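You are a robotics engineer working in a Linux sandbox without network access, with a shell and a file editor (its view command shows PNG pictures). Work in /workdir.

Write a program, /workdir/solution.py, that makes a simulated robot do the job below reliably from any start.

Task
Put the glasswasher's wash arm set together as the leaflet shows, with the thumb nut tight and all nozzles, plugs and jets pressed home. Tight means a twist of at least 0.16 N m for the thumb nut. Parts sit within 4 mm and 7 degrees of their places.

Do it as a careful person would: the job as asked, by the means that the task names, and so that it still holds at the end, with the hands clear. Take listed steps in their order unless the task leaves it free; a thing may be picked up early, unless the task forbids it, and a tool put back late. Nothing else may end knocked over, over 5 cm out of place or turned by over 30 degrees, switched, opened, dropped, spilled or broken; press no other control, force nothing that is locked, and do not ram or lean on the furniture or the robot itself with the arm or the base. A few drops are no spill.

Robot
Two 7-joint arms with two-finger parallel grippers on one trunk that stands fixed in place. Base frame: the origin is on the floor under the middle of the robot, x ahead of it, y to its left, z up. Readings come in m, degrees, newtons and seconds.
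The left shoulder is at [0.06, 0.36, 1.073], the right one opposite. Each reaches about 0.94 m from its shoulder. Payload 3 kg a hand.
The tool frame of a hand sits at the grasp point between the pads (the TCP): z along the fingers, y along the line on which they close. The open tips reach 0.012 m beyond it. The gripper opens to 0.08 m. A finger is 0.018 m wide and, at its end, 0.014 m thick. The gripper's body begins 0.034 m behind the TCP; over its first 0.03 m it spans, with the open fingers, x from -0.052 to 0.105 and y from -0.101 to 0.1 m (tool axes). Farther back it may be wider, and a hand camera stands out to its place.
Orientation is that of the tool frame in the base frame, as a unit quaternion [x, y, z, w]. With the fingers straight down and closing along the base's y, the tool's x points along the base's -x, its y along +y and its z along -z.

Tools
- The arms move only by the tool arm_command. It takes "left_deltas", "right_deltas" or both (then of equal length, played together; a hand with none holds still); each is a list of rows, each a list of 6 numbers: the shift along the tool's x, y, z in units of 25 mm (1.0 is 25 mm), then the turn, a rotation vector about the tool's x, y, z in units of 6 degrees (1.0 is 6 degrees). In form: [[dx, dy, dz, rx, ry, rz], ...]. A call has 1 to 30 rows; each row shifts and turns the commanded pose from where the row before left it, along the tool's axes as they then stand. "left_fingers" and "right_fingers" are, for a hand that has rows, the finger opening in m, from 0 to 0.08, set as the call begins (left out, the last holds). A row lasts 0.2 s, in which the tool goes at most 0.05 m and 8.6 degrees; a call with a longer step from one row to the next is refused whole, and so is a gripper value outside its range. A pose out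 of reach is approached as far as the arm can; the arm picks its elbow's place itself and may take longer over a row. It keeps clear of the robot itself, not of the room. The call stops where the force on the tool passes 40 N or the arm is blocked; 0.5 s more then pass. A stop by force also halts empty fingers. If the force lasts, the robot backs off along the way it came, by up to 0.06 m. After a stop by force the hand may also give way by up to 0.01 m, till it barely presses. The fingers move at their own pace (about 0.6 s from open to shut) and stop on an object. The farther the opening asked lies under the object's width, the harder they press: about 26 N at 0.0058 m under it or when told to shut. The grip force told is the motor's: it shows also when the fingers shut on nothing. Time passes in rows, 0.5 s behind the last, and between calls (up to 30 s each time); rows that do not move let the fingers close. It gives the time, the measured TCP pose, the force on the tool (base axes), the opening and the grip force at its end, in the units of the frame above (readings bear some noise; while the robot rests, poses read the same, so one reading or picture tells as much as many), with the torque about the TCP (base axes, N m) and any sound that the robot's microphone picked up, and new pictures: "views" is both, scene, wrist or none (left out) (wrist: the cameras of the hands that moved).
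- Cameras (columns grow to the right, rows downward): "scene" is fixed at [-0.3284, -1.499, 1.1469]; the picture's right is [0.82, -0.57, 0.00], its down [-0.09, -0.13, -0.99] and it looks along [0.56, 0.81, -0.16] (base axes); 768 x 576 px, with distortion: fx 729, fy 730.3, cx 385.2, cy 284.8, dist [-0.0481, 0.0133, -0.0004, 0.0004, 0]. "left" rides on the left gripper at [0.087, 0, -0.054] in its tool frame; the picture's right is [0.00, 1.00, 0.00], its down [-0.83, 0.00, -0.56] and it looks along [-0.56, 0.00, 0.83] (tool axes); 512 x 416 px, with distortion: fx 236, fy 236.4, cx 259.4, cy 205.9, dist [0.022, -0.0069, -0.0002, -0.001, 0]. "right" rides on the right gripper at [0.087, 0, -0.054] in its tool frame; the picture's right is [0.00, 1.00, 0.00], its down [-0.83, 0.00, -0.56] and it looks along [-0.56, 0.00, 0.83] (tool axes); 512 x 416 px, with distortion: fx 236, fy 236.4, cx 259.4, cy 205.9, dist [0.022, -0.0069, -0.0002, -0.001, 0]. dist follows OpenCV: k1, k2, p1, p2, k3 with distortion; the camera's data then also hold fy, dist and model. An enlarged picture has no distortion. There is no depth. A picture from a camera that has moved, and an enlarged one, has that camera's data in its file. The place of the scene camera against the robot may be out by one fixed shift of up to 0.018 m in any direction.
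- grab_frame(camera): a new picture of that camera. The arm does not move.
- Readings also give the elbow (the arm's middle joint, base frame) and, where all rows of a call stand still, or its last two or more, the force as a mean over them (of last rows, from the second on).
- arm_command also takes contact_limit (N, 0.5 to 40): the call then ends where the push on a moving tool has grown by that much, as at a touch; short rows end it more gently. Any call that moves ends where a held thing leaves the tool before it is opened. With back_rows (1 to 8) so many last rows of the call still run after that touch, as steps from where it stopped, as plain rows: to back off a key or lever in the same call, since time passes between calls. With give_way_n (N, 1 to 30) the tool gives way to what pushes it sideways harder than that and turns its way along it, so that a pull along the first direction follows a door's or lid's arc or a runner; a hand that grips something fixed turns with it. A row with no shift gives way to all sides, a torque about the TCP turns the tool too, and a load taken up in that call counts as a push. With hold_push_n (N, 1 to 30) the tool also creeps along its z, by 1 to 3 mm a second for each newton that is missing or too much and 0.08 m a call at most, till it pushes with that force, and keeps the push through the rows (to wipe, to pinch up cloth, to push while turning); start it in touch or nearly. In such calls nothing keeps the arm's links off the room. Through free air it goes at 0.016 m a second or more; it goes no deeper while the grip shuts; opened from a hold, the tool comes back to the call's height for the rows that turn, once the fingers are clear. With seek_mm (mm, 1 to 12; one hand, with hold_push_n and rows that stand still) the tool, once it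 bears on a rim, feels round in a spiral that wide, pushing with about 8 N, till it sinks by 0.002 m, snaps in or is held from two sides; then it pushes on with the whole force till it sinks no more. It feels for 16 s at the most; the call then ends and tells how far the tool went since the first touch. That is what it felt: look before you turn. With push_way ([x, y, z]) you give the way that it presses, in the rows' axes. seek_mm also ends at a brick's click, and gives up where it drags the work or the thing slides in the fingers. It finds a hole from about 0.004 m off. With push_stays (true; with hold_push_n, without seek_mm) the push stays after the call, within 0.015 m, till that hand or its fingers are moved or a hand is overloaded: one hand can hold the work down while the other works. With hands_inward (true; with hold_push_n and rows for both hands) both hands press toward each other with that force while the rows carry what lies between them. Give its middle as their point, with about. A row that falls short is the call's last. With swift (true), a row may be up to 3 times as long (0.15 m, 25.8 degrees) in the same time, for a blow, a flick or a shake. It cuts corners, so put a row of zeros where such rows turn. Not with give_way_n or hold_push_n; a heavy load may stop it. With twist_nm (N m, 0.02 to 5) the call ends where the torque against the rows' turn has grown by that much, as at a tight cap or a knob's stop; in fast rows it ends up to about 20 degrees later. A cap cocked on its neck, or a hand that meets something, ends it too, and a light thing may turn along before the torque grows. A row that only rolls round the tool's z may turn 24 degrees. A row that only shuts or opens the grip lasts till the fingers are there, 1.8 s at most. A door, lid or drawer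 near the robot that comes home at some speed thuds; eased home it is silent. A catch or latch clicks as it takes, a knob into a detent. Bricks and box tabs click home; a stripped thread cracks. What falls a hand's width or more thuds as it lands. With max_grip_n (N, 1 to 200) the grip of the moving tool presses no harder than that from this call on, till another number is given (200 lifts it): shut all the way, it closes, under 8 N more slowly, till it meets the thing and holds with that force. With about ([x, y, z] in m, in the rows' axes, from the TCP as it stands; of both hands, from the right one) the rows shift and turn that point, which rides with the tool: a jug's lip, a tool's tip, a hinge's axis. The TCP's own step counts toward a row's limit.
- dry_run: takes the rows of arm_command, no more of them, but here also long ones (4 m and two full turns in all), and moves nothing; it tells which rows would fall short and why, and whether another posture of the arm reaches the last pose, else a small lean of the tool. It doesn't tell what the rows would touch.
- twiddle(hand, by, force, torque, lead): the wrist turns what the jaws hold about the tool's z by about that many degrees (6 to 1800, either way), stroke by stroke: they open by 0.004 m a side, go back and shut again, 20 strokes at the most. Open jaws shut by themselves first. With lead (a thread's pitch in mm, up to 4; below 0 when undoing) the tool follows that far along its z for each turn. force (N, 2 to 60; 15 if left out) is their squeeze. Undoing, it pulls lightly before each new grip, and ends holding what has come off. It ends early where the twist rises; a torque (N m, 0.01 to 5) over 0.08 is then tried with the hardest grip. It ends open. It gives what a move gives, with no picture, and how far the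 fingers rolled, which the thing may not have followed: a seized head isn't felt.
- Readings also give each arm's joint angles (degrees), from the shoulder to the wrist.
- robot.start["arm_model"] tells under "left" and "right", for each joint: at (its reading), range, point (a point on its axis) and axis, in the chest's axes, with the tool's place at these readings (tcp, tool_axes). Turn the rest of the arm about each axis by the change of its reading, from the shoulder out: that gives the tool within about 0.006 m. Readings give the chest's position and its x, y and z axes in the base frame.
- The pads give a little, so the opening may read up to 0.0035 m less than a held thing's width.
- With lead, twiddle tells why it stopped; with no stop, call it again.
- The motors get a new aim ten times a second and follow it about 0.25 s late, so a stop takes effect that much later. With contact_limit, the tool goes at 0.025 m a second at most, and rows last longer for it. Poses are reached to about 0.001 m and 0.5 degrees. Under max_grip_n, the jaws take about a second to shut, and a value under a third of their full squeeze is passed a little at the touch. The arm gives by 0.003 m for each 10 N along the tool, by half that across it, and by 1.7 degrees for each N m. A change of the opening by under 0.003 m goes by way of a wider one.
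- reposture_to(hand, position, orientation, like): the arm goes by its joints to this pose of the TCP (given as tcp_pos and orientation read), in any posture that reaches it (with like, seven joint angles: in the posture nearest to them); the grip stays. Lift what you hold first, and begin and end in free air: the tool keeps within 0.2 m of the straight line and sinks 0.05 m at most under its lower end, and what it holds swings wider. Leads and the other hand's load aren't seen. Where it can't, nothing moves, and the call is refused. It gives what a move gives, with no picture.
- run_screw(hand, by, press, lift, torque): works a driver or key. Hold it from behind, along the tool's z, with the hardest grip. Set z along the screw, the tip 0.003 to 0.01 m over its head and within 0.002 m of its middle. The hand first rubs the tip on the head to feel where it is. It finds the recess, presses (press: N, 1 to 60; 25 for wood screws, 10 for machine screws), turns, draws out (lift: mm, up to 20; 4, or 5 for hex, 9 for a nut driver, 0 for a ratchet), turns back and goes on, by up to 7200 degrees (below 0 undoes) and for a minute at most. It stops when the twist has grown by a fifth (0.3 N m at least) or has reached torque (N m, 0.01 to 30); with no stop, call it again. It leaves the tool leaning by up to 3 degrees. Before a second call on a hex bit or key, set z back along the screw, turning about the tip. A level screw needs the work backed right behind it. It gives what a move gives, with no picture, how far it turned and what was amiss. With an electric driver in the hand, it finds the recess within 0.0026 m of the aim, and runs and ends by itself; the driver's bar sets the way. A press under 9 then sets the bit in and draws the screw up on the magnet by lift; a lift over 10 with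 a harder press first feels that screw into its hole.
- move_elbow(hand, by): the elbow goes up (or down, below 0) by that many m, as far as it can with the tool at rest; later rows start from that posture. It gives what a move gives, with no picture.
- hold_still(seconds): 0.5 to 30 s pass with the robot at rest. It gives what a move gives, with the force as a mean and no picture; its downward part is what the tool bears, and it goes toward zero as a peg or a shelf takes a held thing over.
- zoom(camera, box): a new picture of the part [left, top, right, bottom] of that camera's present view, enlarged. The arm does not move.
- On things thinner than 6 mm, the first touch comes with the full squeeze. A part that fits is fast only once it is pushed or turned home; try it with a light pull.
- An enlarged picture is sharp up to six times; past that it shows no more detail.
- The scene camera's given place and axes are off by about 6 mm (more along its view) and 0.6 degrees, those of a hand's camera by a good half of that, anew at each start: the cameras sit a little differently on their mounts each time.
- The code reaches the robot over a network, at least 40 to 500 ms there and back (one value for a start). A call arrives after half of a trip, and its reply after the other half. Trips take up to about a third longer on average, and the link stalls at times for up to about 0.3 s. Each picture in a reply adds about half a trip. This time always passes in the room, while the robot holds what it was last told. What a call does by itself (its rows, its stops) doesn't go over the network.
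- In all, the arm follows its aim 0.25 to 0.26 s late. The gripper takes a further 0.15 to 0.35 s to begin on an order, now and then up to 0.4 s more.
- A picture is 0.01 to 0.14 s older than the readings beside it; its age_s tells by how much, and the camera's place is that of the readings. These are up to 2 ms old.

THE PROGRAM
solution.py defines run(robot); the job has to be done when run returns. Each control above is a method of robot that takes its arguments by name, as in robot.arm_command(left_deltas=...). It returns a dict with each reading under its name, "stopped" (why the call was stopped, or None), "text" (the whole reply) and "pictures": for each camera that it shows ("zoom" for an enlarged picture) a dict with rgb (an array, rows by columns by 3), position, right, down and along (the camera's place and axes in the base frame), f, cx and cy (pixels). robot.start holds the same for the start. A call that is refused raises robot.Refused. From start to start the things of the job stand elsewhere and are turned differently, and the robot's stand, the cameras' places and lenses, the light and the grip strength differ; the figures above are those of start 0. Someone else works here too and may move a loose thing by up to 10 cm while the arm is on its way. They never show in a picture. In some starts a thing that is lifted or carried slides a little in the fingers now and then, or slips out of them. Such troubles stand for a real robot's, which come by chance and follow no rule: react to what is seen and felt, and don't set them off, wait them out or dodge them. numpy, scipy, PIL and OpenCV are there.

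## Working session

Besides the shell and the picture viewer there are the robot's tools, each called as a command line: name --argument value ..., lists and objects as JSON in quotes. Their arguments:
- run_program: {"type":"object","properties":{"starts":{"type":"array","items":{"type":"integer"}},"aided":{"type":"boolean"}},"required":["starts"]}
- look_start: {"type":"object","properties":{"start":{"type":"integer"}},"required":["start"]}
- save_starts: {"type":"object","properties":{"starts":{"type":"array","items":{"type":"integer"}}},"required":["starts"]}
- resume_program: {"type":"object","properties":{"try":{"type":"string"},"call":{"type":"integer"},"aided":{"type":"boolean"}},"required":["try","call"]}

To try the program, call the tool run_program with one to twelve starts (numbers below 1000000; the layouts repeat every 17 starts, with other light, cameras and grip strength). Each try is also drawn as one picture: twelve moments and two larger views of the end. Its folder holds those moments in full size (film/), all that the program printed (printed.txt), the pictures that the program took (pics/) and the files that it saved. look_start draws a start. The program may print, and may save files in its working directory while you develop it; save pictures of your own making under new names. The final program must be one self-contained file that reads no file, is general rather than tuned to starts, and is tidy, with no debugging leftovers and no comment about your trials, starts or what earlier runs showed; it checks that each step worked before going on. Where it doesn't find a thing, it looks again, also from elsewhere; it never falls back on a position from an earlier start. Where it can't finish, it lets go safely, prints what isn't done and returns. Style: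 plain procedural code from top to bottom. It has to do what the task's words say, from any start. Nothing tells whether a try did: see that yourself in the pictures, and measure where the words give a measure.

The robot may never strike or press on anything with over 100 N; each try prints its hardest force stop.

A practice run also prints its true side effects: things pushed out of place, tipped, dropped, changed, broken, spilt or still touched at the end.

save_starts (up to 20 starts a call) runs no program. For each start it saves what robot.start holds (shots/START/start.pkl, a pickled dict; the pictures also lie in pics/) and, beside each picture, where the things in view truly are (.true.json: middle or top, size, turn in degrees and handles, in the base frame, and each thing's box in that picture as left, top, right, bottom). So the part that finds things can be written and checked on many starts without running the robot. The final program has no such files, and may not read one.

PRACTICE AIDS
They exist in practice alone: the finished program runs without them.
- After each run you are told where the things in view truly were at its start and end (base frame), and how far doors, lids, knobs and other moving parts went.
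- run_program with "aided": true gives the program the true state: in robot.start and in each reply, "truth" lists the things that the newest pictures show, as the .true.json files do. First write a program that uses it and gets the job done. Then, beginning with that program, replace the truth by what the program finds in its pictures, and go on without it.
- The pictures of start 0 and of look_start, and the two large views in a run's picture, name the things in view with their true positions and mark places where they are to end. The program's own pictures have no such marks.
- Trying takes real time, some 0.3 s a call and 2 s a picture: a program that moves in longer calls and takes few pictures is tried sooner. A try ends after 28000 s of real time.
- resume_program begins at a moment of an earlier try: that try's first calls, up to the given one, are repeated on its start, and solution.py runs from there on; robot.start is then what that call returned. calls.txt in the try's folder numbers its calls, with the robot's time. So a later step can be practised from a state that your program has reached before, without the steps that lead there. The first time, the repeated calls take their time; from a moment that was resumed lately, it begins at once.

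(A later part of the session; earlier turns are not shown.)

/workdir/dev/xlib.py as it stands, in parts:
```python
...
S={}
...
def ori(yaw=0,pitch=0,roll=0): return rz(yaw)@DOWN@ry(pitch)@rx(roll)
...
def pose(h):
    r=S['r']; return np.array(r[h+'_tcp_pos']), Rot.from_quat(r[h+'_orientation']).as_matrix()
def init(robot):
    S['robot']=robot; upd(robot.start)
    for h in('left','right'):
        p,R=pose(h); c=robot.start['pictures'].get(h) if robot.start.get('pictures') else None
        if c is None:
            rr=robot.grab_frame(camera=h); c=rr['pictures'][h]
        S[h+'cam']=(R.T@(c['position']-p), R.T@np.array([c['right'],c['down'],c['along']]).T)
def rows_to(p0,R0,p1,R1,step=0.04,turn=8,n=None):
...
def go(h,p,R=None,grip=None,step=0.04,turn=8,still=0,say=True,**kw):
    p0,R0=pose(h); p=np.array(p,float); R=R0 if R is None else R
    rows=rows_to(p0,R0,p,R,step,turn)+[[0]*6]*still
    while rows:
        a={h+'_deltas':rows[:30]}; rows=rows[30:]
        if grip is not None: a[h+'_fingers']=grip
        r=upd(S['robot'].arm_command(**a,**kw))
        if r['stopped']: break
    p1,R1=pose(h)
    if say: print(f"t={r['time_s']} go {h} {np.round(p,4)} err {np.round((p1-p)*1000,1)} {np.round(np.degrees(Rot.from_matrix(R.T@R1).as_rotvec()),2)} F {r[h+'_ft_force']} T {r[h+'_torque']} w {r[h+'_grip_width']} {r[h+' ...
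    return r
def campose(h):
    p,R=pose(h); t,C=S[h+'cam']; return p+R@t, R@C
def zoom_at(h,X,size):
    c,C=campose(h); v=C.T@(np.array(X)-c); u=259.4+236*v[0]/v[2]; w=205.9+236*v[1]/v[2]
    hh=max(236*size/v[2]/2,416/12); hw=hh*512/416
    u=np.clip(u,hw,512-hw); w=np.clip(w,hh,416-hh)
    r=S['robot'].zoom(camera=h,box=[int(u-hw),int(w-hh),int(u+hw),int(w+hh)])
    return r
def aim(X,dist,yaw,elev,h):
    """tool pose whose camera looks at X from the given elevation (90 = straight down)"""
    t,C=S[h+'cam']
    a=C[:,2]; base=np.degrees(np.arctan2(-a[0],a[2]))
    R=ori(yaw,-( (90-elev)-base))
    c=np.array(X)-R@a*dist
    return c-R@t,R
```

```bash
cd /workdir; cat > dev/sheet.py <<'EOF'
import sys, numpy as np, cv2, glob, os
def sheet(files,out,cols=3,rot=True,scale=1.0):
    ims=[]
    for f in files:
        im=cv2.imread(f)
        if rot and im.shape[0]==416: im=im[::-1,::-1].copy()
        im=cv2.resize(im,(int(512*scale),int(416*scale)),interpolation=cv2.INTER_AREA)
        cv2.putText(im,os.path.basename(f)[:-4],(4,14),0,0.5,(0,255,255),1); ims.append(im)
    while len(ims)%cols: ims.append(np.zeros_like(ims[0]))
    cv2.imwrite(out,np.vstack([np.hstack(ims[i:i+cols]) for i in range(0,len(ims),cols)]))
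if __name__=='__main__':
    d=glob.glob(f'/workdir/runs/{sys.argv[1]}*')[0]; ids=sys.argv[2].split(',')
    fs=[]
    for i in ids:
        if '-' in i:
            a,b=i.split('-')
            for k in range(int(a),int(b)+1): fs+=sorted(glob.glob(f'{d}/pics/{k:03d}_*.png'))
        else: fs+=sorted(glob.glob(f'{d}/pics/{int(i):03d}_*.png'))
    sheet(fs,'/workdir/pics/'+(sys.argv[5] if len(sys.argv)>5 else 's')+'.png',int(sys.argv[3]) if len(sys.argv)>3 else 3,True,float(sys.argv[4]) if len(sys.argv)>4 else 1.0)
EOF
python3 dev/sheet.py 003 7,8,9,11,14,16,19,21,24 3 1 s1; python3 dev/sheet.py 003 26,27,28,31,32,33,36,37,41 3 1 s2;  python3 dev/sheet.py 003 47,49,52,54,57,59 3 1 s3
```

```text
(no output)
```

View /workdir/pics/s1.png

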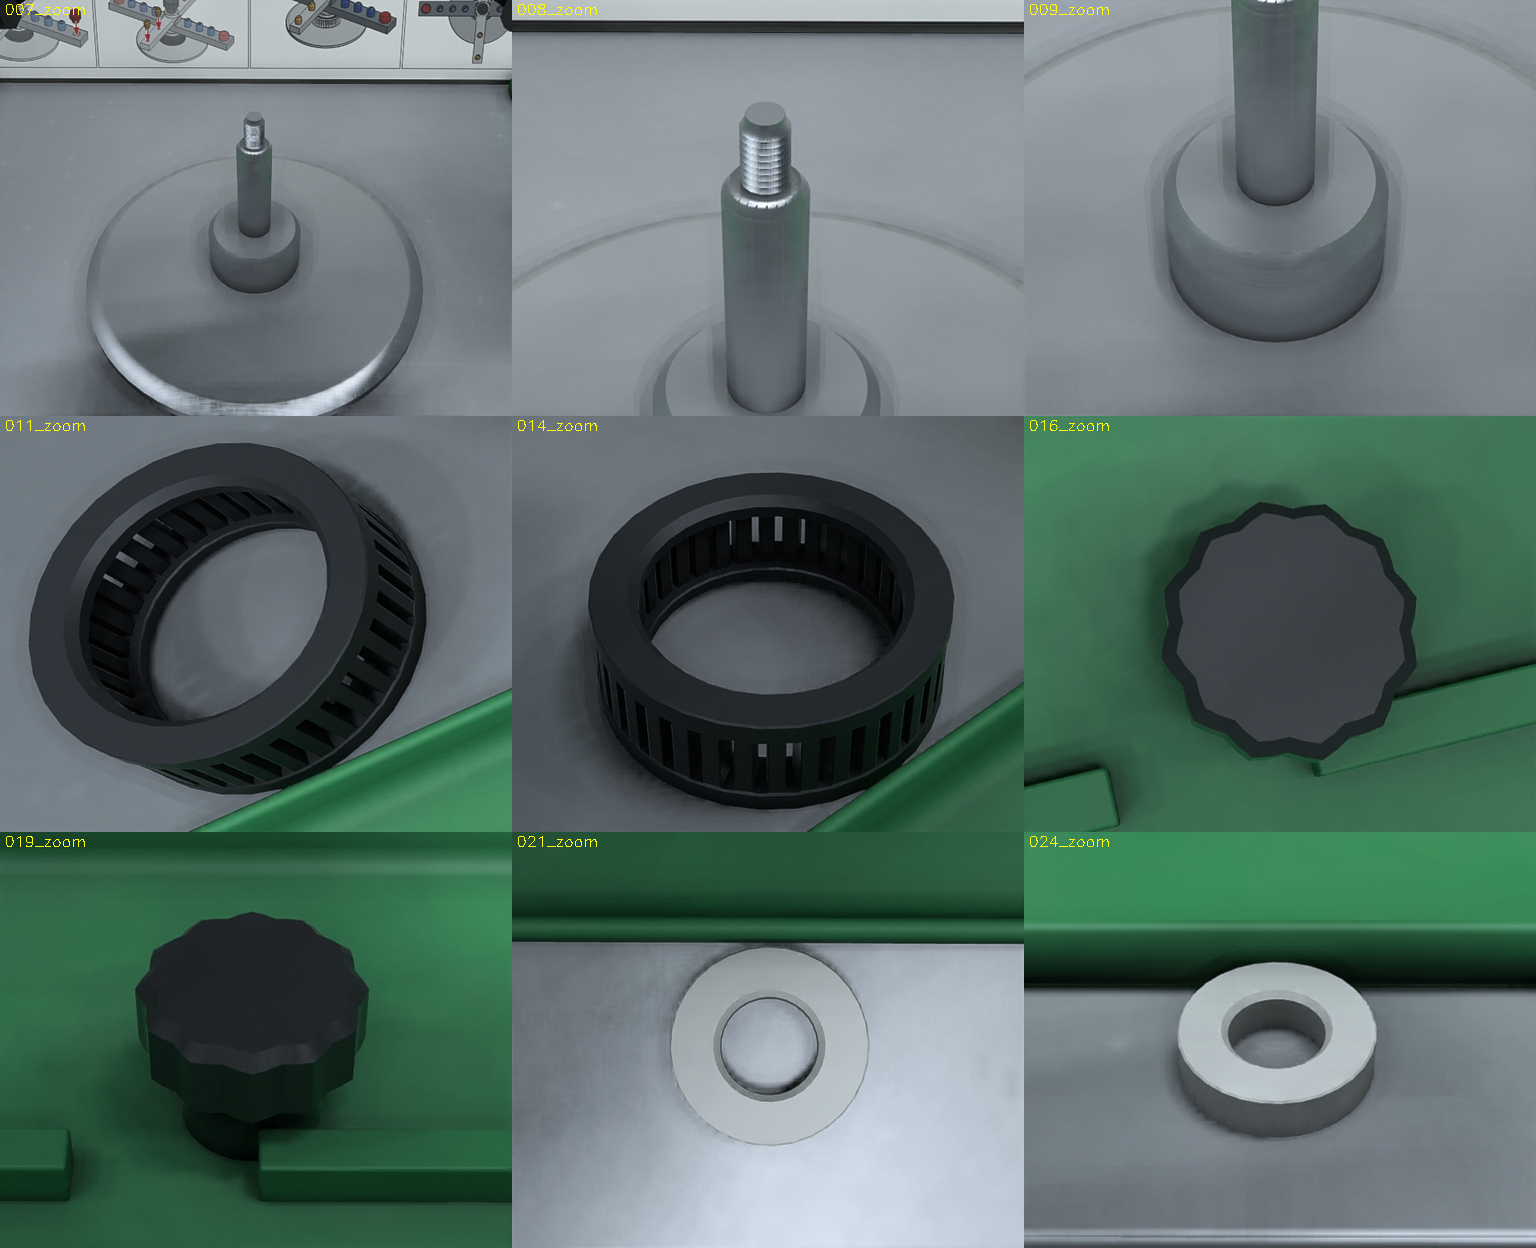

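View /workdir/pics/s2.png

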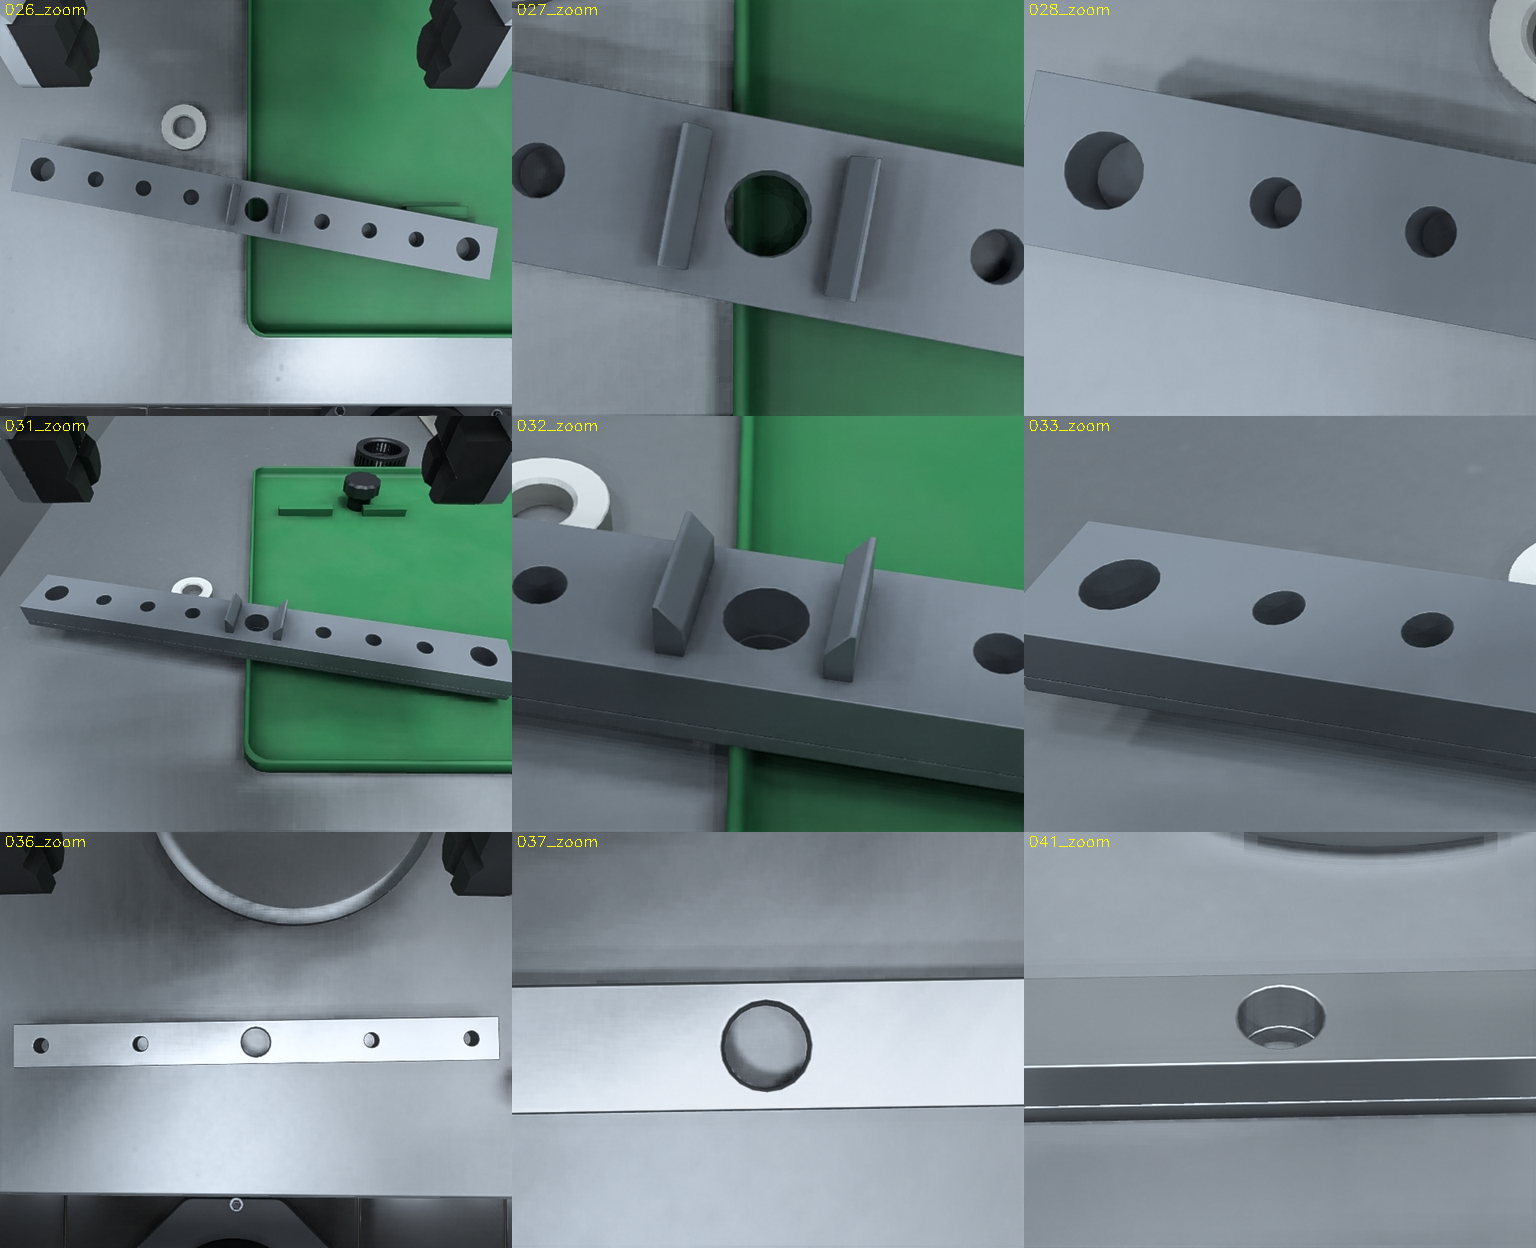

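View /workdir/pics/s3.png

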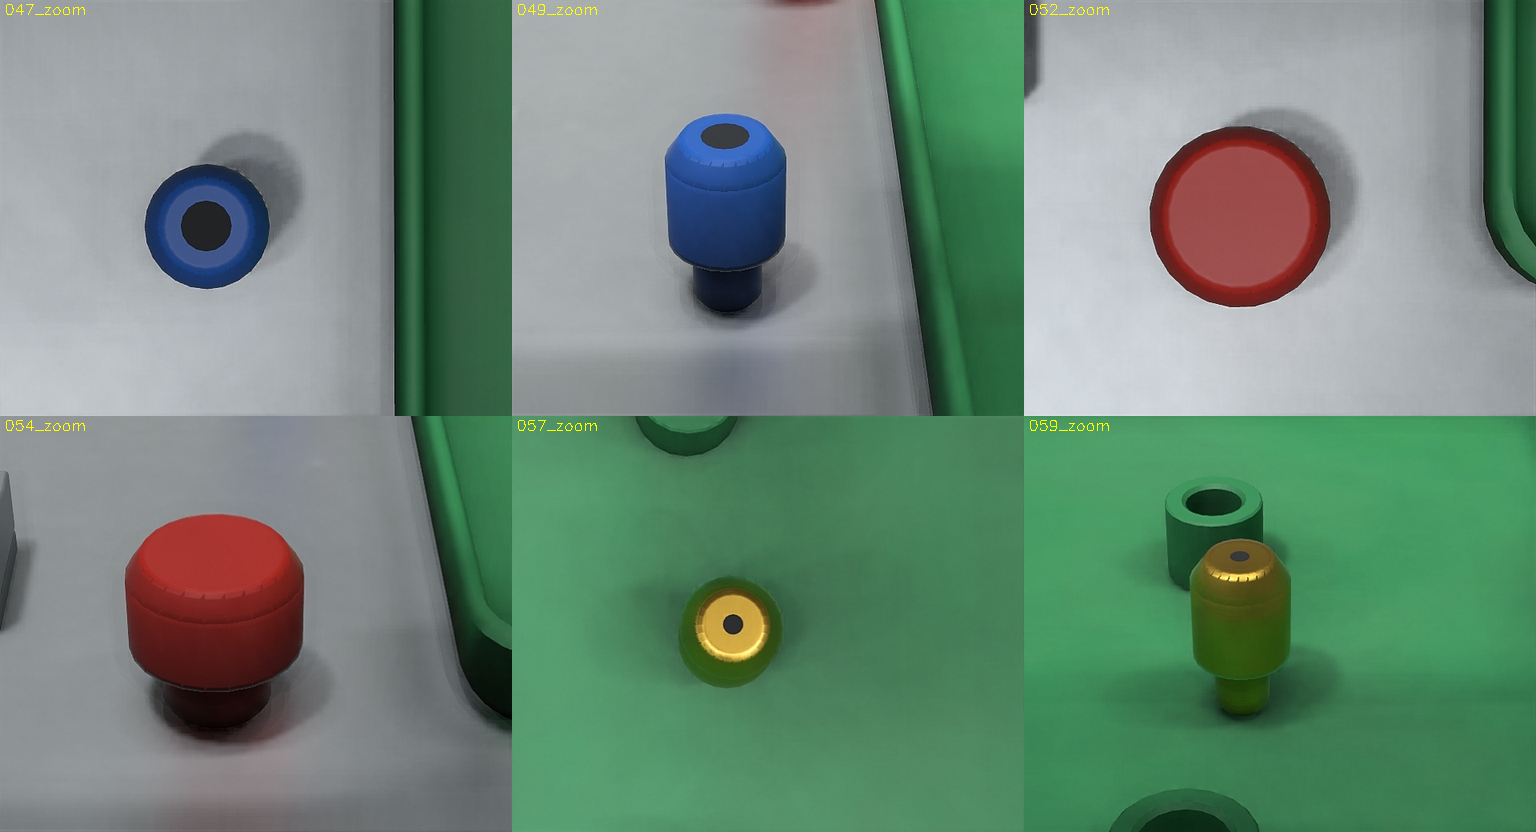

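```bash
cd /workdir/dev; python3 - <<'EOF'
import cv2,scipy,numpy,sys; print(cv2.__version__,scipy.__version__,numpy.__version__,sys.version,hasattr(cv2,'SIFT_create'))
s=open('xlib.py').read()
s=s.replace("        S[h+'cam']=","        S[h+'cmd']=(p,R)\n        S[h+'cam']=")
s=s.replace("    p0,R0=pose(h); p=np.array(p,float)","    p0,R0=S[h+'cmd']; p=np.array(p,float)")
s=s.replace("    p1,R1=pose(h)\n","    p1,R1=pose(h)\n    S[h+'cmd']=(p1,R1) if r['stopped'] or np.linalg.norm(p1-p)>0.006 else (p,R)\n    extra=[l for l in r['text'].split('\\n') if not l.startswith(('left_','right_','chest','time_s','left joints','right joints'))]\n")
s=s.replace("{r.get('sound','')}\")","{extra}\")")
open('xlib.py','w').write(s)
EOF
cat > e2.py <<'EOF'
def run(robot):
    init(robot)
    T={}
    for t in robot.start['truth']: T.setdefault(t['name'],[]).append(np.array(t['centre']))
    log=[]
    def keep(r,tag,h):
        log.append(dict(tag=tag,hand=h,pic=list(r['pictures'].values())[0],r={k:v for k,v in S['r'].items() if k not in('pictures','truth')}))
    # leaflet from the start picture: crude
    xs={0:(0.86,-0.06),2:(0.83,0.02),1:(0.78,0.1)}
    hub=T['spindle hub'][0]
    key=0 if abs(hub[0]-0.661)<.002 else 2 if abs(hub[0]-0.548)<.002 else 1
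    X=np.array([*xs[key],0.84])
    go('right',[0.35,-0.45,1.1],ori())
    for h,sg in(('left',1),('right',-1)):
        for yaw,el in [(0,45),(-45*sg,55),(30*sg,55),(-20*sg,75),(-20*sg,32)]:
            p,R=aim(X,0.33,yaw,el,h)
            go(h,p,R); go(h,p,R,still=1)
            keep(zoom_at(h,X,0.25),'leaf',h)
        go(h,[0.35,0.45*sg,1.1],ori(),still=2)
        keep(robot.zoom(camera=h,box=[60,230,260,392]),'fing',h)
        keep(robot.zoom(camera=h,box=[260,230,460,392]),'fing',h)
    if key==0:
        go('left',[0.45,0.08,1.0],ori(0),grip=0.02)
        for X,yaw,el in [([0.45,0.08,1.04],90,5)]:
            p,R=aim(X,0.36,yaw,el,'right'); print(p)
            go('right',p,R,still=2)
            keep(zoom_at('right',X,0.2),'grip','right')
            go('left',[0.45,0.08,1.0],ori(-90),grip=0.08,still=2)
            keep(zoom_at('right',X,0.22),'grip','right')
            go('left',[0.45,0.08,1.0],ori(0,0,60),grip=0.08,still=2)
            keep(zoom_at('right',[0.45,0.08,1.0],0.22),'grip','right')
    pickle.dump(log,open('log.pkl','wb'))
EOF
cat xlib.py e2.py > ../solution.py
```

```text
4.12.0 1.16.1 2.3.5 3.13.15 (main, Aug  5 2026, 12:25:43) [GCC 15.3.0] True
```

run_program --starts '[0,1,2]' --aided true

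```text
start 0: the program ran to its end; ended at 68 s after 44 calls; force stops 0; side effects: none; picture: runs/004_start0/film.png
truly, at the start (base frame, m): spindle hub middle [0.661, -0.055, 0.787], turned 34.0 degrees; intake strainer middle [0.855, 0.247, 0.75], turned 2.0 degrees; bearing ring middle [0.626, 0.432, 0.744], turned -178.0 degrees; bearing ring middle [0.474, 0.189, 0.744], turned 14.0 degrees; wash arm middle [0.571, 0.384, 0.767], turned -100.0 degrees; rinse arm middle [0.522, -0.036, 0.747], turned -89.0 degrees; thumb nut middle [0.754, 0.288, 0.758], turned 165.0 degrees; wash nozzle middle [0.6, -0.196, 0.752], turned -45.0 degrees; wash nozzle middle [0.548, -0.371, 0.756], turned 87.0 degrees; wash nozzle middle [0.565, -0.405, 0.756], turned -89.0 degrees; wash nozzle middle [0.875, -0.356, 0.752], turned 99.0 degrees; wash nozzle middle [0.511, -0.428, 0.756], turned -43.0 degrees; wash nozzle middle [0.718, -0.371, 0.756], turned -43.0 degrees; flushing plug middle [0.693, -0.206, 0.751], turned -31.0 degrees; flushing plug middle [0.499, -0.188, 0.751], turned -36.0 degrees; rinse jet middle [0.727, -0.435, 0.755], turned 135.0 degrees
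truly, at the end (base frame, m): spindle hub middle [0.661, -0.055, 0.787], turned 34.0 degrees; intake strainer middle [0.855, 0.247, 0.75], turned 2.0 degrees; bearing ring middle [0.626, 0.432, 0.744], turned -178.0 degrees; bearing ring middle [0.474, 0.189, 0.744], turned 14.0 degrees; wash arm middle [0.571, 0.384, 0.767], turned -100.0 degrees; rinse arm middle [0.522, -0.036, 0.747], turned -89.0 degrees; thumb nut middle [0.754, 0.288, 0.758], turned 165.0 degrees; wash nozzle middle [0.6, -0.196, 0.752], turned -45.0 degrees; wash nozzle middle [0.548, -0.371, 0.756], turned 87.0 degrees; wash nozzle middle [0.565, -0.405, 0.756], turned -89.0 degrees; wash nozzle middle [0.875, -0.356, 0.752], turned 99.0 degrees; wash nozzle middle [0.511, -0.428, 0.756], turned -43.0 degrees; wash nozzle middle [0.718, -0.371, 0.756], turned -43.0 degrees; flushing plug middle [0.693, -0.206, 0.751], turned -31.0 degrees; flushing plug middle [0.499, -0.188, 0.751], turned -36.0 degrees; rinse jet middle [0.727, -0.435, 0.755], turned 135.0 degrees
0 stop None []
t=32.5 go right [ 0.7884 -0.1329  1.0583] err [ 0.7  0.6 -1.6] [-0.16 -0.06 -0.13] F [0.1, -0.8, -0.4] T [0.02, 0.02, -0.03] w 0.0801 0.0 stop None []
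t=33.8 go right [ 0.7884 -0.1329  1.0583] err [ 0.   0.6 -1.1] [-0.16 -0.06 -0.03] F [0.9, 0.0, 0.4] T [0.03, 0.02, 0.03] w 0.0801 0.0 stop None []
t=37.2 go right [ 0.771  -0.0097  1.0583] err [  1.9 -25.2   0.1] [ -0.56  -0.08 -14.48] F [0.5, -0.3, 0.2] T [-0.02, -0.02, 0.0] w 0.0801 0.0 stop None ['right hand out of reach, approached as far as the arm can: row 9 (row 9: the arm is stretched; short by 0.012 m and 7.0 degrees)']
t=38.3 go right [ 0.771  -0.0097  1.0583] err [ -0.  -19.8  -0.7] [ -0.09  -0.19 -10.77] F [0.1, 0.2, -0.4] T [-0.06, 0.05, 0.02] w 0.0801 0.1 stop None ['right hand out of reach, approached as far as the arm can: row 1 (row 1: the arm is stretched; short by 0.007 m and 4.0 degrees)']
t=39.9 go right [ 0.8402 -0.0682  1.0801] err [-69.6  38.5 -22.9] [ -6.18 -19.37  38.82] F [-0.3, -0.4, -0.6] T [0.0, 0.0, 0.0] w 0.0801 0.0 stop None ['right hand out of reach, approached as far as the arm can: row 1 (row 1: the arm is stretched; short by 0.014 m and 7.0 degrees)']
t=41.0 go right [ 0.8402 -0.0682  1.0801] err [-69.5  38.5 -22.9] [ -6.1  -19.39  38.35] F [-0.7, -0.4, -0.9] T [0.0, 0.0, 0.01] w 0.0801 0.0 stop None ['right hand out of reach, approached as far as the arm can: row 1 (row 1: the arm is stretched; short by 0.014 m and 7.0 degrees)']
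t=44.2 go right [ 0.6918 -0.1222  1.001 ] err [ 1.3 -0.2  1. ] [-0.04  0.18  0.12] F [0.1, -0.5, -0.1] T [0.01, 0.03, 0.01] w 0.0801 0.2 stop None []
t=45.5 go right [ 0.6918 -0.1222  1.001 ] err [1.3 0.1 1. ] [-0.06  0.29  0.13] F [-0.6, -0.6, 1.1] T [0.02, -0.01, 0.03] w 0.0801 0.1 stop None []
t=50.0 go right [ 0.35 -0.45  1.1 ] err [-0.6  3.6  2. ] [-0.11  0.34  0.  ] F [0.0, -0.4, 0.4] T [0.06, 0.01, -0.04] w 0.0801 0.1 stop None []
t=54.0 go left [0.45 0.08 1.  ] err [-1.3 -0.4  0.7] [-0.34  0.23  0.  ] F [0.0, 0.5, -0.7] T [-0.02, -0.03, 0.0] w 0.0202 0.0 stop None []
[ 0.450916   -0.18280055  1.10463278]
t=57.9 go right [ 0.4509 -0.1828  1.1046] err [ 0.5 -0.3  2.3] [ 0.25 -0.17  0.15] F [0.0, 0.6, -0.3] T [-0.02, -0.01, -0.01] w 0.0801 0.1 stop None []
t=62.2 go left [0.45 0.08 1.  ] err [ 0.8 -0.2  0.7] [0.16 0.32 0.32] F [0.4, -0.4, -0.1] T [0.01, 0.03, 0.0] w 0.0797 0.1 stop None []
t=66.9 go left [0.45 0.08 1.  ] err [0.8 0.1 0.6] [-0.25  0.    0.  ] F [0.8, -0.1, -1.4] T [0.0, -0.01, 0.03] w 0.0797 0.0 stop None []

start 1: the program ran to its end; ended at 59 s after 37 calls; force stops 0; side effects: none; picture: runs/004_start1/film.png
truly, at the start (base frame, m): spindle hub middle [0.571, 0.126, 0.787], turned -45.0 degrees; intake strainer middle [0.422, 0.349, 0.754], turned 0.0 degrees; bearing ring middle [0.426, 0.206, 0.744], turned 8.0 degrees; bearing ring middle [0.364, 0.24, 0.744], turned 158.0 degrees; wash arm middle [0.555, 0.49, 0.765], turned 0.0 degrees; rinse arm middle [0.555, 0.417, 0.759], turned 0.0 degrees; thumb nut middle [0.575, 0.284, 0.758], turned 28.0 degrees; wash nozzle middle [0.564, -0.301, 0.756], turned -144.0 degrees; wash nozzle middle [0.582, -0.226, 0.756], turned 17.0 degrees; wash nozzle middle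 [0.504, -0.234, 0.756], turned 38.0 degrees; wash nozzle middle [0.589, -0.017, 0.752], turned 22.0 degrees; wash nozzle middle [0.513, -0.169, 0.756], turned 83.0 degrees; wash nozzle middle [0.664, -0.312, 0.756], turned 61.0 degrees; flushing plug middle [0.774, -0.165, 0.751], turned -158.0 degrees; flushing plug middle [0.615, -0.318, 0.755], turned 56.0 degrees; rinse jet middle [0.366, 0.187, 0.751], turned -138.0 degrees
truly, at the end (base frame, m): spindle hub middle [0.571, 0.126, 0.787], turned -45.0 degrees; intake strainer middle [0.422, 0.349, 0.754], turned 0.0 degrees; bearing ring middle [0.426, 0.206, 0.744], turned 8.0 degrees; bearing ring middle [0.364, 0.24, 0.744], turned 158.0 degrees; wash arm middle [0.555, 0.49, 0.765], turned 0.0 degrees; rinse arm middle [0.555, 0.417, 0.759], turned 0.0 degrees; thumb nut middle [0.575, 0.284, 0.758], turned 28.0 degrees; wash nozzle middle [0.564, -0.301, 0.756], turned -144.0 degrees; wash nozzle middle [0.582, -0.226, 0.756], turned 17.0 degrees; wash nozzle middle [0.504, -0.234, 0.756], turned 38.0 degrees; wash nozzle middle [0.589, -0.017, 0.752], turned 22.0 degrees; wash nozzle middle [0.513, -0.169, 0.756], turned 83.0 degrees; wash nozzle middle [0.664, -0.312, 0.756], turned 61.0 degrees; flushing plug middle [0.774, -0.165, 0.751], turned -158.0 degrees; flushing plug middle [0.615, -0.318, 0.755], turned 56.0 degrees; rinse jet middle [0.366, 0.187, 0.751], turned -138.0 degrees
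1.1] [-0.05  0.23  0.01] F [-0.1, 0.2, 0.3] T [-0.02, 0.01, 0.05] w 0.0799 0.0 stop None []
t=26.0 go left [0.6116 0.1607 1.0003] err [0.  0.7 0.8] [-0.07  0.23 -0.1 ] F [0.9, -0.5, -0.6] T [-0.02, 0.01, -0.02] w 0.0799 0.0 stop None []
t=30.2 go left [0.35 0.45 1.1 ] err [0.5 0.4 0.9] [0.23 0.11 0.46] F [0.6, -0.5, -1.2] T [-0.01, 0.0, -0.03] w 0.0799 0.2 stop None []
t=35.6 go right [0.6389 0.1006 1.0396] err [-0.9 -1.2  0.6] [ 0.22  0.21 -0.14] F [0.0, 0.1, 0.4] T [0.03, -0.03, 0.03] w 0.08 0.0 stop None []
t=36.9 go right [0.6389 0.1006 1.0396] err [-0.4 -0.8  0.1] [ 0.09 -0.02 -0.24] F [0.0, -0.6, 0.1] T [-0.02, 0.03, 0.0] w 0.08 0.0 stop None []
t=39.8 go right [0.7058 0.0267 1.0611] err [-0.7 -0.3 -1.6] [-0.37 -0.13 -0.18] F [0.0, 0.2, -0.3] T [-0.03, 0.0, 0.06] w 0.08 0.0 stop None []
t=41.2 go right [0.7058 0.0267 1.0611] err [ 0.1 -0.9 -1.2] [-0.37 -0.13 -0.03] F [0.0, 0.1, -1.1] T [-0.03, 0.0, 0.02] w 0.08 0.1 stop None []
t=44.1 go right [0.69   0.1527 1.0611] err [  6.5 -56.9  -0.8] [ -0.32  -0.07 -33.32] F [0.8, 0.6, -0.1] T [0.04, -0.02, 0.03] w 0.08 0.0 stop None ['right hand out of reach, approached as far as the arm can: row 6 (row 6: the arm is stretched; short by 0.006 m and 3.0 degrees)']
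t=45.3 go right [0.69   0.1527 1.0611] err [  5.9 -55.8  -0.1] [ -0.34  -0.18 -32.29] F [0.6, -0.6, 1.4] T [0.0, 0.01, 0.04] w 0.08 0.1 stop None ['right hand out of reach, approached as far as the arm can: row 1 (row 1: the arm is stretched; short by 0.01 m and 6.0 degrees)']
t=47.0 go right [0.7587 0.0929 1.0834] err [-62.9   4.3 -22.7] [ -2.68 -19.97  17.48] F [1.3, -0.4, -0.2] T [-0.02, 0.02, -0.01] w 0.08 0.0 stop None ['right hand out of reach, approached as far as the arm can: row 1 (row 1: the arm is stretched; short by 0.016 m and 7.0 degrees)']
t=48.2 go right [0.7587 0.0929 1.0834] err [-62.9   4.3 -22.7] [ -2.68 -19.97  17.48] F [0.0, -0.6, -0.5] T [0.0, 0.02, -0.01] w 0.08 0.1 stop None ['right hand out of reach, approached as far as the arm can: row 1 (row 1: the arm is stretched; short by 0.017 m and 7.0 degrees)']
t=51.1 go right [0.6084 0.0382 1.0027] err [-0.6 -1.4 -2.5] [-0.23  0.06 -0.32] F [0.1, -1.1, 0.9] T [0.0, 0.03, -0.02] w 0.08 0.0 stop None []
t=52.4 go right [0.6084 0.0382 1.0027] err [-0.6 -0.8 -2.1] [-0.13  0.32 -0.21] F [0.6, -0.1, -1.2] T [-0.01, 0.0, 0.01] w 0.08 0.0 stop None []
t=57.4 go right [ 0.35 -0.45  1.1 ] err [ 0.9  0.5 -0.5] [-0.11  0.11 -0.34] F [0.1, 0.0, -1.0] T [0.02, 0.0, 0.06] w 0.08 0.1 stop None []

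start 2: the program ran to its end; ended at 43 s after 37 calls; force stops 0; side effects: none; picture: runs/004_start2/film.png
truly, at the start (base frame, m): spindle hub middle [0.548, 0.037, 0.787], turned 73.0 degrees; intake strainer middle [0.674, 0.219, 0.754], turned 147.0 degrees; bearing ring middle [0.749, 0.004, 0.744], turned 26.0 degrees; bearing ring middle [0.464, 0.232, 0.744], turned -127.0 degrees; wash arm middle [0.628, 0.485, 0.753], turned 177.0 degrees; rinse arm middle [0.568, 0.332, 0.758], turned -173.0 degrees; thumb nut middle [0.702, 0.133, 0.754], turned -10.0 degrees; wash nozzle middle [0.622, -0.41, 0.756], turned 94.0 degrees; wash nozzle middle [0.699, 0.066, 0.752], turned 47.0 degrees; wash nozzle middle [0.556, -0.197, 0.756], turned 88.0 degrees; wash nozzle middle [0.603, -0.368, 0.756], turned 137.0 degrees; wash nozzle middle [0.711, -0.417, 0.756], turned -115.0 degrees; wash nozzle middle [0.727, -0.193, 0.756], turned 10.0 degrees; flushing plug middle [0.509, -0.326, 0.755], turned 0.0 degrees; flushing plug middle [0.632, -0.219, 0.756], turned -110.0 degrees; rinse jet middle [0.778, -0.189, 0.755], turned -30.0 degrees
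truly, at the end (base frame, m): spindle hub middle [0.548, 0.037, 0.787], turned 73.0 degrees; intake strainer middle [0.674, 0.219, 0.754], turned 147.0 degrees; bearing ring middle [0.749, 0.004, 0.744], turned 26.0 degrees; bearing ring middle [0.464, 0.232, 0.744], turned -127.0 degrees; wash arm middle [0.628, 0.485, 0.753], turned 177.0 degrees; rinse arm middle [0.568, 0.332, 0.758], turned -173.0 degrees; thumb nut middle [0.702, 0.133, 0.754], turned -10.0 degrees; wash nozzle middle [0.622, -0.41, 0.756], turned 94.0 degrees; wash nozzle middle [0.699, 0.066, 0.752], turned 47.0 degrees; wash nozzle middle [0.556, -0.197, 0.756], turned 88.0 degrees; wash nozzle middle [0.603, -0.368, 0.756], turned 137.0 degrees; wash nozzle middle [0.711, -0.417, 0.756], turned -115.0 degrees; wash nozzle middle [0.727, -0.193, 0.756], turned 10.0 degrees; flushing plug middle [0.509, -0.326, 0.755], turned 0.0 degrees; flushing plug middle [0.632, -0.219, 0.756], turned -110.0 degrees; rinse jet middle [0.778, -0.189, 0.755], turned -30.0 degrees
.1] T [-0.01, 0.03, 0.05] w 0.08 0.0 stop None []
t=19.4 go left [0.6621 0.0816 1.0006] err [-0.  -0.6  0.8] [-0.    0.08 -0.11] F [0.6, 0.4, -0.7] T [0.02, 0.01, 0.01] w 0.08 0.0 stop None []
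t=23.1 go left [0.35 0.45 1.1 ] err [-1.1  0.5 -0.3] [ 0.    0.11 -0.23] F [-0.5, 0.1, -0.4] T [0.01, -0.02, 0.02] w 0.08 0.1 stop None []
t=27.6 go right [0.6924 0.0192 1.0378] err [-2.3  3.2 -1.1] [-0.09 -0.04  0.24] F [-0.3, 1.2, 0.6] T [0.01, -0.01, 0.02] w 0.0801 0.0 stop None []
t=28.6 go right [0.6924 0.0192 1.0378] err [-2.3  3.1 -1.1] [-0.09 -0.04  0.24] F [0.2, -0.2, 0.4] T [0.02, 0.02, -0.01] w 0.0801 0.2 stop None []
t=30.5 go right [ 0.759  -0.0521  1.0587] err [-0.7  2.4  1.4] [-0.21  0.16 -0.18] F [0.0, 0.9, -0.6] T [-0.05, -0.03, -0.01] w 0.0801 0.1 stop None []
t=31.5 go right [ 0.759  -0.0521  1.0587] err [-0.2  1.7  0.7] [-0.14  0.31  0.08] F [-1.6, 0.4, 0.1] T [-0.03, 0.01, 0.01] w 0.0801 0.1 stop None []
t=33.5 go right [0.742  0.0699 1.0587] err [  7.  -55.2   0.2] [ -0.72   0.   -33.89] F [-0.7, -0.9, 0.6] T [0.03, 0.01, -0.05] w 0.0801 0.0 stop None ['right hand out of reach, approached as far as the arm can: row 6 (row 6: the arm is stretched; short by 0.006 m and 4.0 degrees)']
t=34.3 go right [0.742  0.0699 1.0587] err [  5.5 -50.8  -0.9] [ -0.84  -0.07 -30.45] F [-0.5, 0.7, 0.4] T [-0.04, 0.01, -0.01] w 0.0801 0.1 stop None ['right hand out of reach, approached as far as the arm can: row 1 (row 1: the arm is stretched; short by 0.006 m and 3.0 degrees)']
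t=35.2 go right [0.8112 0.0123 1.0801] err [-63.8   6.9 -22.3] [ -3.42 -20.03  19.34] F [-0.1, 0.3, -1.1] T [0.0, 0.01, 0.01] w 0.0801 0.2 stop None ['right hand out of reach, approached as far as the arm can: row 1 (row 1: the arm is stretched; short by 0.017 m and 7.0 degrees)']
t=36.0 go right [0.8112 0.0123 1.0801] err [-63.8   6.9 -22.3] [ -3.42 -20.03  19.34] F [-0.4, 0.0, 0.4] T [0.04, -0.03, 0.0] w 0.0801 0.0 stop None ['right hand out of reach, approached as far as the arm can: row 1 (row 1: the arm is stretched; short by 0.017 m and 7.0 degrees)']
t=38.2 go right [ 0.6624 -0.0418  1.0017] err [-1.4  1.4 -0.1] [ 0.07  0.21 -0.02] F [0.3, 0.6, 0.6] T [0.0, -0.03, -0.02] w 0.0801 0.1 stop None []
t=39.2 go right [ 0.6624 -0.0418  1.0017] err [-0.9  1.3 -0. ] [ 0.09  0.1  -0.02] F [-0.1, -0.5, 0.1] T [0.0, 0.02, 0.01] w 0.0801 0.1 stop None []
t=43.1 go right [ 0.35 -0.45  1.1 ] err [-2.3  2.8  3.5] [ 0.23 -0.11 -0.11] F [0.6, -0.8, 0.6] T [0.01, 0.0, 0.01] w 0.0801 0.2 stop None []
```

```bash
cd /workdir; ls runs runs/*start0 | tail -22; cat $(ls -d runs/*start0 | tail -1)/printed.txt
```

```text
film
film.png
pics
printed.txt
solution.py

runs/003_start0:
calls.txt
film
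film.png
pics
printed.txt
solution.py

runs/004_start0:
calls.txt
film
film.png
log.pkl
pics
printed.txt
solution.py
t=1.4 go right [ 0.35 -0.45  1.1 ] err [0.5 0.6 0.7] [-0.23 -0.23 -0.11] F [-0.3, 0.0, 0.4] T [-0.04, 0.03, 0.0] w 0.0801 0.0 stop None []
t=4.2 go left [ 0.7224 -0.06    1.0367] err [-0.7 -1.5 -1.6] [0.   0.21 0.  ] F [0.4, 0.0, -0.8] T [-0.01, -0.01, -0.01] w 0.08 0.0 stop None []
t=5.5 go left [ 0.7224 -0.06    1.0367] err [-0.7 -1.4 -0.8] [ 0.11  0.1  -0.01] F [0.0, -0.4, 0.1] T [-0.01, 0.02, 0.01] w 0.08 0.0 stop None []
t=8.1 go left [0.7883 0.0117 1.0576] err [-20.9 -23.5  -8. ] [ -1.53  -3.   -14.35] F [-0.2, -0.7, 0.4] T [0.0, 0.01, -0.02] w 0.08 0.0 stop None ['left hand out of reach, approached as far as the arm can: row 5 (row 5: the arm is stretched; short by 0.016 m and 7.0 degrees)']
t=9.2 go left [0.7883 0.0117 1.0576] err [-21.4 -21.3  -6.8] [ -1.44  -2.78 -13.52] F [-0.3, 0.2, 0.0] T [0.02, 0.0, 0.0] w 0.08 0.1 stop None ['left hand out of reach, approached as far as the arm can: row 1 (row 1: the arm is stretched; short by 0.014 m and 6.0 degrees)']
t=10.8 go left [ 0.7722 -0.1107  1.0576] err [-5.2 98.7 -6.5] [ 1.6  -3.33 59.9 ] F [-0.2, -0.1, -1.1] T [0.02, -0.02, 0.04] w 0.08 0.1 stop None ['left hand out of reach, approached as far as the arm can: row 1 (row 1: the arm is stretched; short by 0.011 m and 6.0 degrees)']
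t=11.9 go left [ 0.7722 -0.1107  1.0576] err [-6.3 98.2 -6.3] [ 1.59 -3.32 58.92] F [-0.3, 0.7, 0.1] T [-0.03, -0.02, 0.0] w 0.08 0.1 stop None ['left hand out of reach, approached as far as the arm can: row 1 (row 1: the arm is stretched; short by 0.011 m and 7.0 degrees)']
t=13.6 go left [ 0.8404 -0.0529  1.0792] err [-74.3  40.3 -28.1] [ -2.09 -23.17   8.79] F [-0.7, -0.5, -0.5] T [0.02, 0.05, 0.02] w 0.08 0.0 stop None ['left hand out of reach, approached as far as the arm can: row 1 (row 1: the arm is stretched; short by 0.022 m and 6.0 degrees)']
t=14.7 go left [ 0.8404 -0.0529  1.0792] err [-74.3  40.4 -28. ] [ -2.09 -23.17   8.79] F [-0.6, 0.0, -0.1] T [-0.01, 0.0, 0.0] w 0.08 0.1 stop None ['left hand out of reach, approached as far as the arm can: row 1 (row 1: the arm is stretched; short by 0.022 m and 6.0 degrees)']
t=17.2 go left [6.9240e-01 1.0000e-03 1.0007e+00] err [0.3 0.1 0.4] [ 0.1  -0.28  0.  ] F [0.6, -0.1, 0.2] T [0.01, -0.01, 0.02] w 0.08 0.1 stop None []
t=18.5 go left [6.9240e-01 1.0000e-03 1.0007e+00] err [ 0.7 -0.1  0.2] [ 0.04  0.09 -0.01] F [-0.7, 0.5, -0.4] T [0.0, 0.0, 0.02] w 0.08 0.0 stop None []
t=23.4 go left [0.35 0.45 1.1 ] err [-0.8 -0.2 -1.4] [0.11 0.   0.23] F [-1.0, 0.7, 0.5] T [0.0, -0.02, 0.0] w 0.08 0.0 stop None []
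t=28.4 go right [ 0.7214 -0.0609  1.0372] err [ 0.1  0.9 -1.1] [0.01 0.2  0.11] F [-0.8, 0.7, 0.6] T [-0.01, -0.01, 0.01] w 0.0801 0.1 stop None []
t=29.7 go right [ 0.7214 -0.0609  1.0372] err [-0.1  0.8 -0.6] [-0.1   0.08  0.12] F [0.3, 0.2, -0.5] T [0.0, 0.02, -0.01] w 0.0801 0.0 stop None []
t=32.5 go right [ 0.7884 -0.1329  1.0583] err [ 0.7  0.6 -1.6] [-0.16 -0.06 -0.13] F [0.1, -0.8, -0.4] T [0.02, 0.02, -0.03] w 0.0801 0.0 stop None []
t=33.8 go right [ 0.7884 -0.1329  1.0583] err [ 0.   0.6 -1.1] [-0.16 -0.06 -0.03] F [0.9, 0.0, 0.4] T [0.03, 0.02, 0.03] w 0.0801 0.0 stop None []
t=37.2 go right [ 0.771  -0.0097  1.0583] err [  1.9 -25.2   0.1] [ -0.56  -0.08 -14.48] F [0.5, -0.3, 0.2] T [-0.02, -0.02, 0.0] w 0.0801 0.0 stop None ['right hand out of reach, approached as far as the arm can: row 9 (row 9: the arm is stretched; short by 0.012 m and 7.0 degrees)']
t=38.3 go right [ 0.771  -0.0097  1.0583] err [ -0.  -19.8  -0.7] [ -0.09  -0.19 -10.77] F [0.1, 0.2, -0.4] T [-0.06, 0.05, 0.02] w 0.0801 0.1 stop None ['right hand out of reach, approached as far as the arm can: row 1 (row 1: the arm is stretched; short by 0.007 m and 4.0 degrees)']
t=39.9 go right [ 0.8402 -0.0682  1.0801] err [-69.6  38.5 -22.9] [ -6.18 -19.37  38.82] F [-0.3, -0.4, -0.6] T [0.0, 0.0, 0.0] w 0.0801 0.0 stop None ['right hand out of reach, approached as far as the arm can: row 1 (row 1: the arm is stretched; short by 0.014 m and 7.0 degrees)']
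t=41.0 go right [ 0.8402 -0.0682  1.0801] err [-69.5  38.5 -22.9] [ -6.1  -19.39  38.35] F [-0.7, -0.4, -0.9] T [0.0, 0.0, 0.01] w 0.0801 0.0 stop None ['right hand out of reach, approached as far as the arm can: row 1 (row 1: the arm is stretched; short by 0.014 m and 7.0 degrees)']
t=44.2 go right [ 0.6918 -0.1222  1.001 ] err [ 1.3 -0.2  1. ] [-0.04  0.18  0.12] F [0.1, -0.5, -0.1] T [0.01, 0.03, 0.01] w 0.0801 0.2 stop None []
t=45.5 go right [ 0.6918 -0.1222  1.001 ] err [1.3 0.1 1. ] [-0.06  0.29  0.13] F [-0.6, -0.6, 1.1] T [0.02, -0.01, 0.03] w 0.0801 0.1 stop None []
t=50.0 go right [ 0.35 -0.45  1.1 ] err [-0.6  3.6  2. ] [-0.11  0.34  0.  ] F [0.0, -0.4, 0.4] T [0.06, 0.01, -0.04] w 0.0801 0.1 stop None []
t=54.0 go left [0.45 0.08 1.  ] err [-1.3 -0.4  0.7] [-0.34  0.23  0.  ] F [0.0, 0.5, -0.7] T [-0.02, -0.03, 0.0] w 0.0202 0.0 stop None []
[ 0.450916   -0.18280055  1.10463278]
t=57.9 go right [ 0.4509 -0.1828  1.1046] err [ 0.5 -0.3  2.3] [ 0.25 -0.17  0.15] F [0.0, 0.6, -0.3] T [-0.02, -0.01, -0.01] w 0.0801 0.1 stop None []
t=62.2 go left [0.45 0.08 1.  ] err [ 0.8 -0.2  0.7] [0.16 0.32 0.32] F [0.4, -0.4, -0.1] T [0.01, 0.03, 0.0] w 0.0797 0.1 stop None []
t=66.9 go left [0.45 0.08 1.  ] err [0.8 0.1 0.6] [-0.25  0.    0.  ] F [0.8, -0.1, -1.4] T [0.0, -0.01, 0.03] w 0.0797 0.0 stop None []
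```

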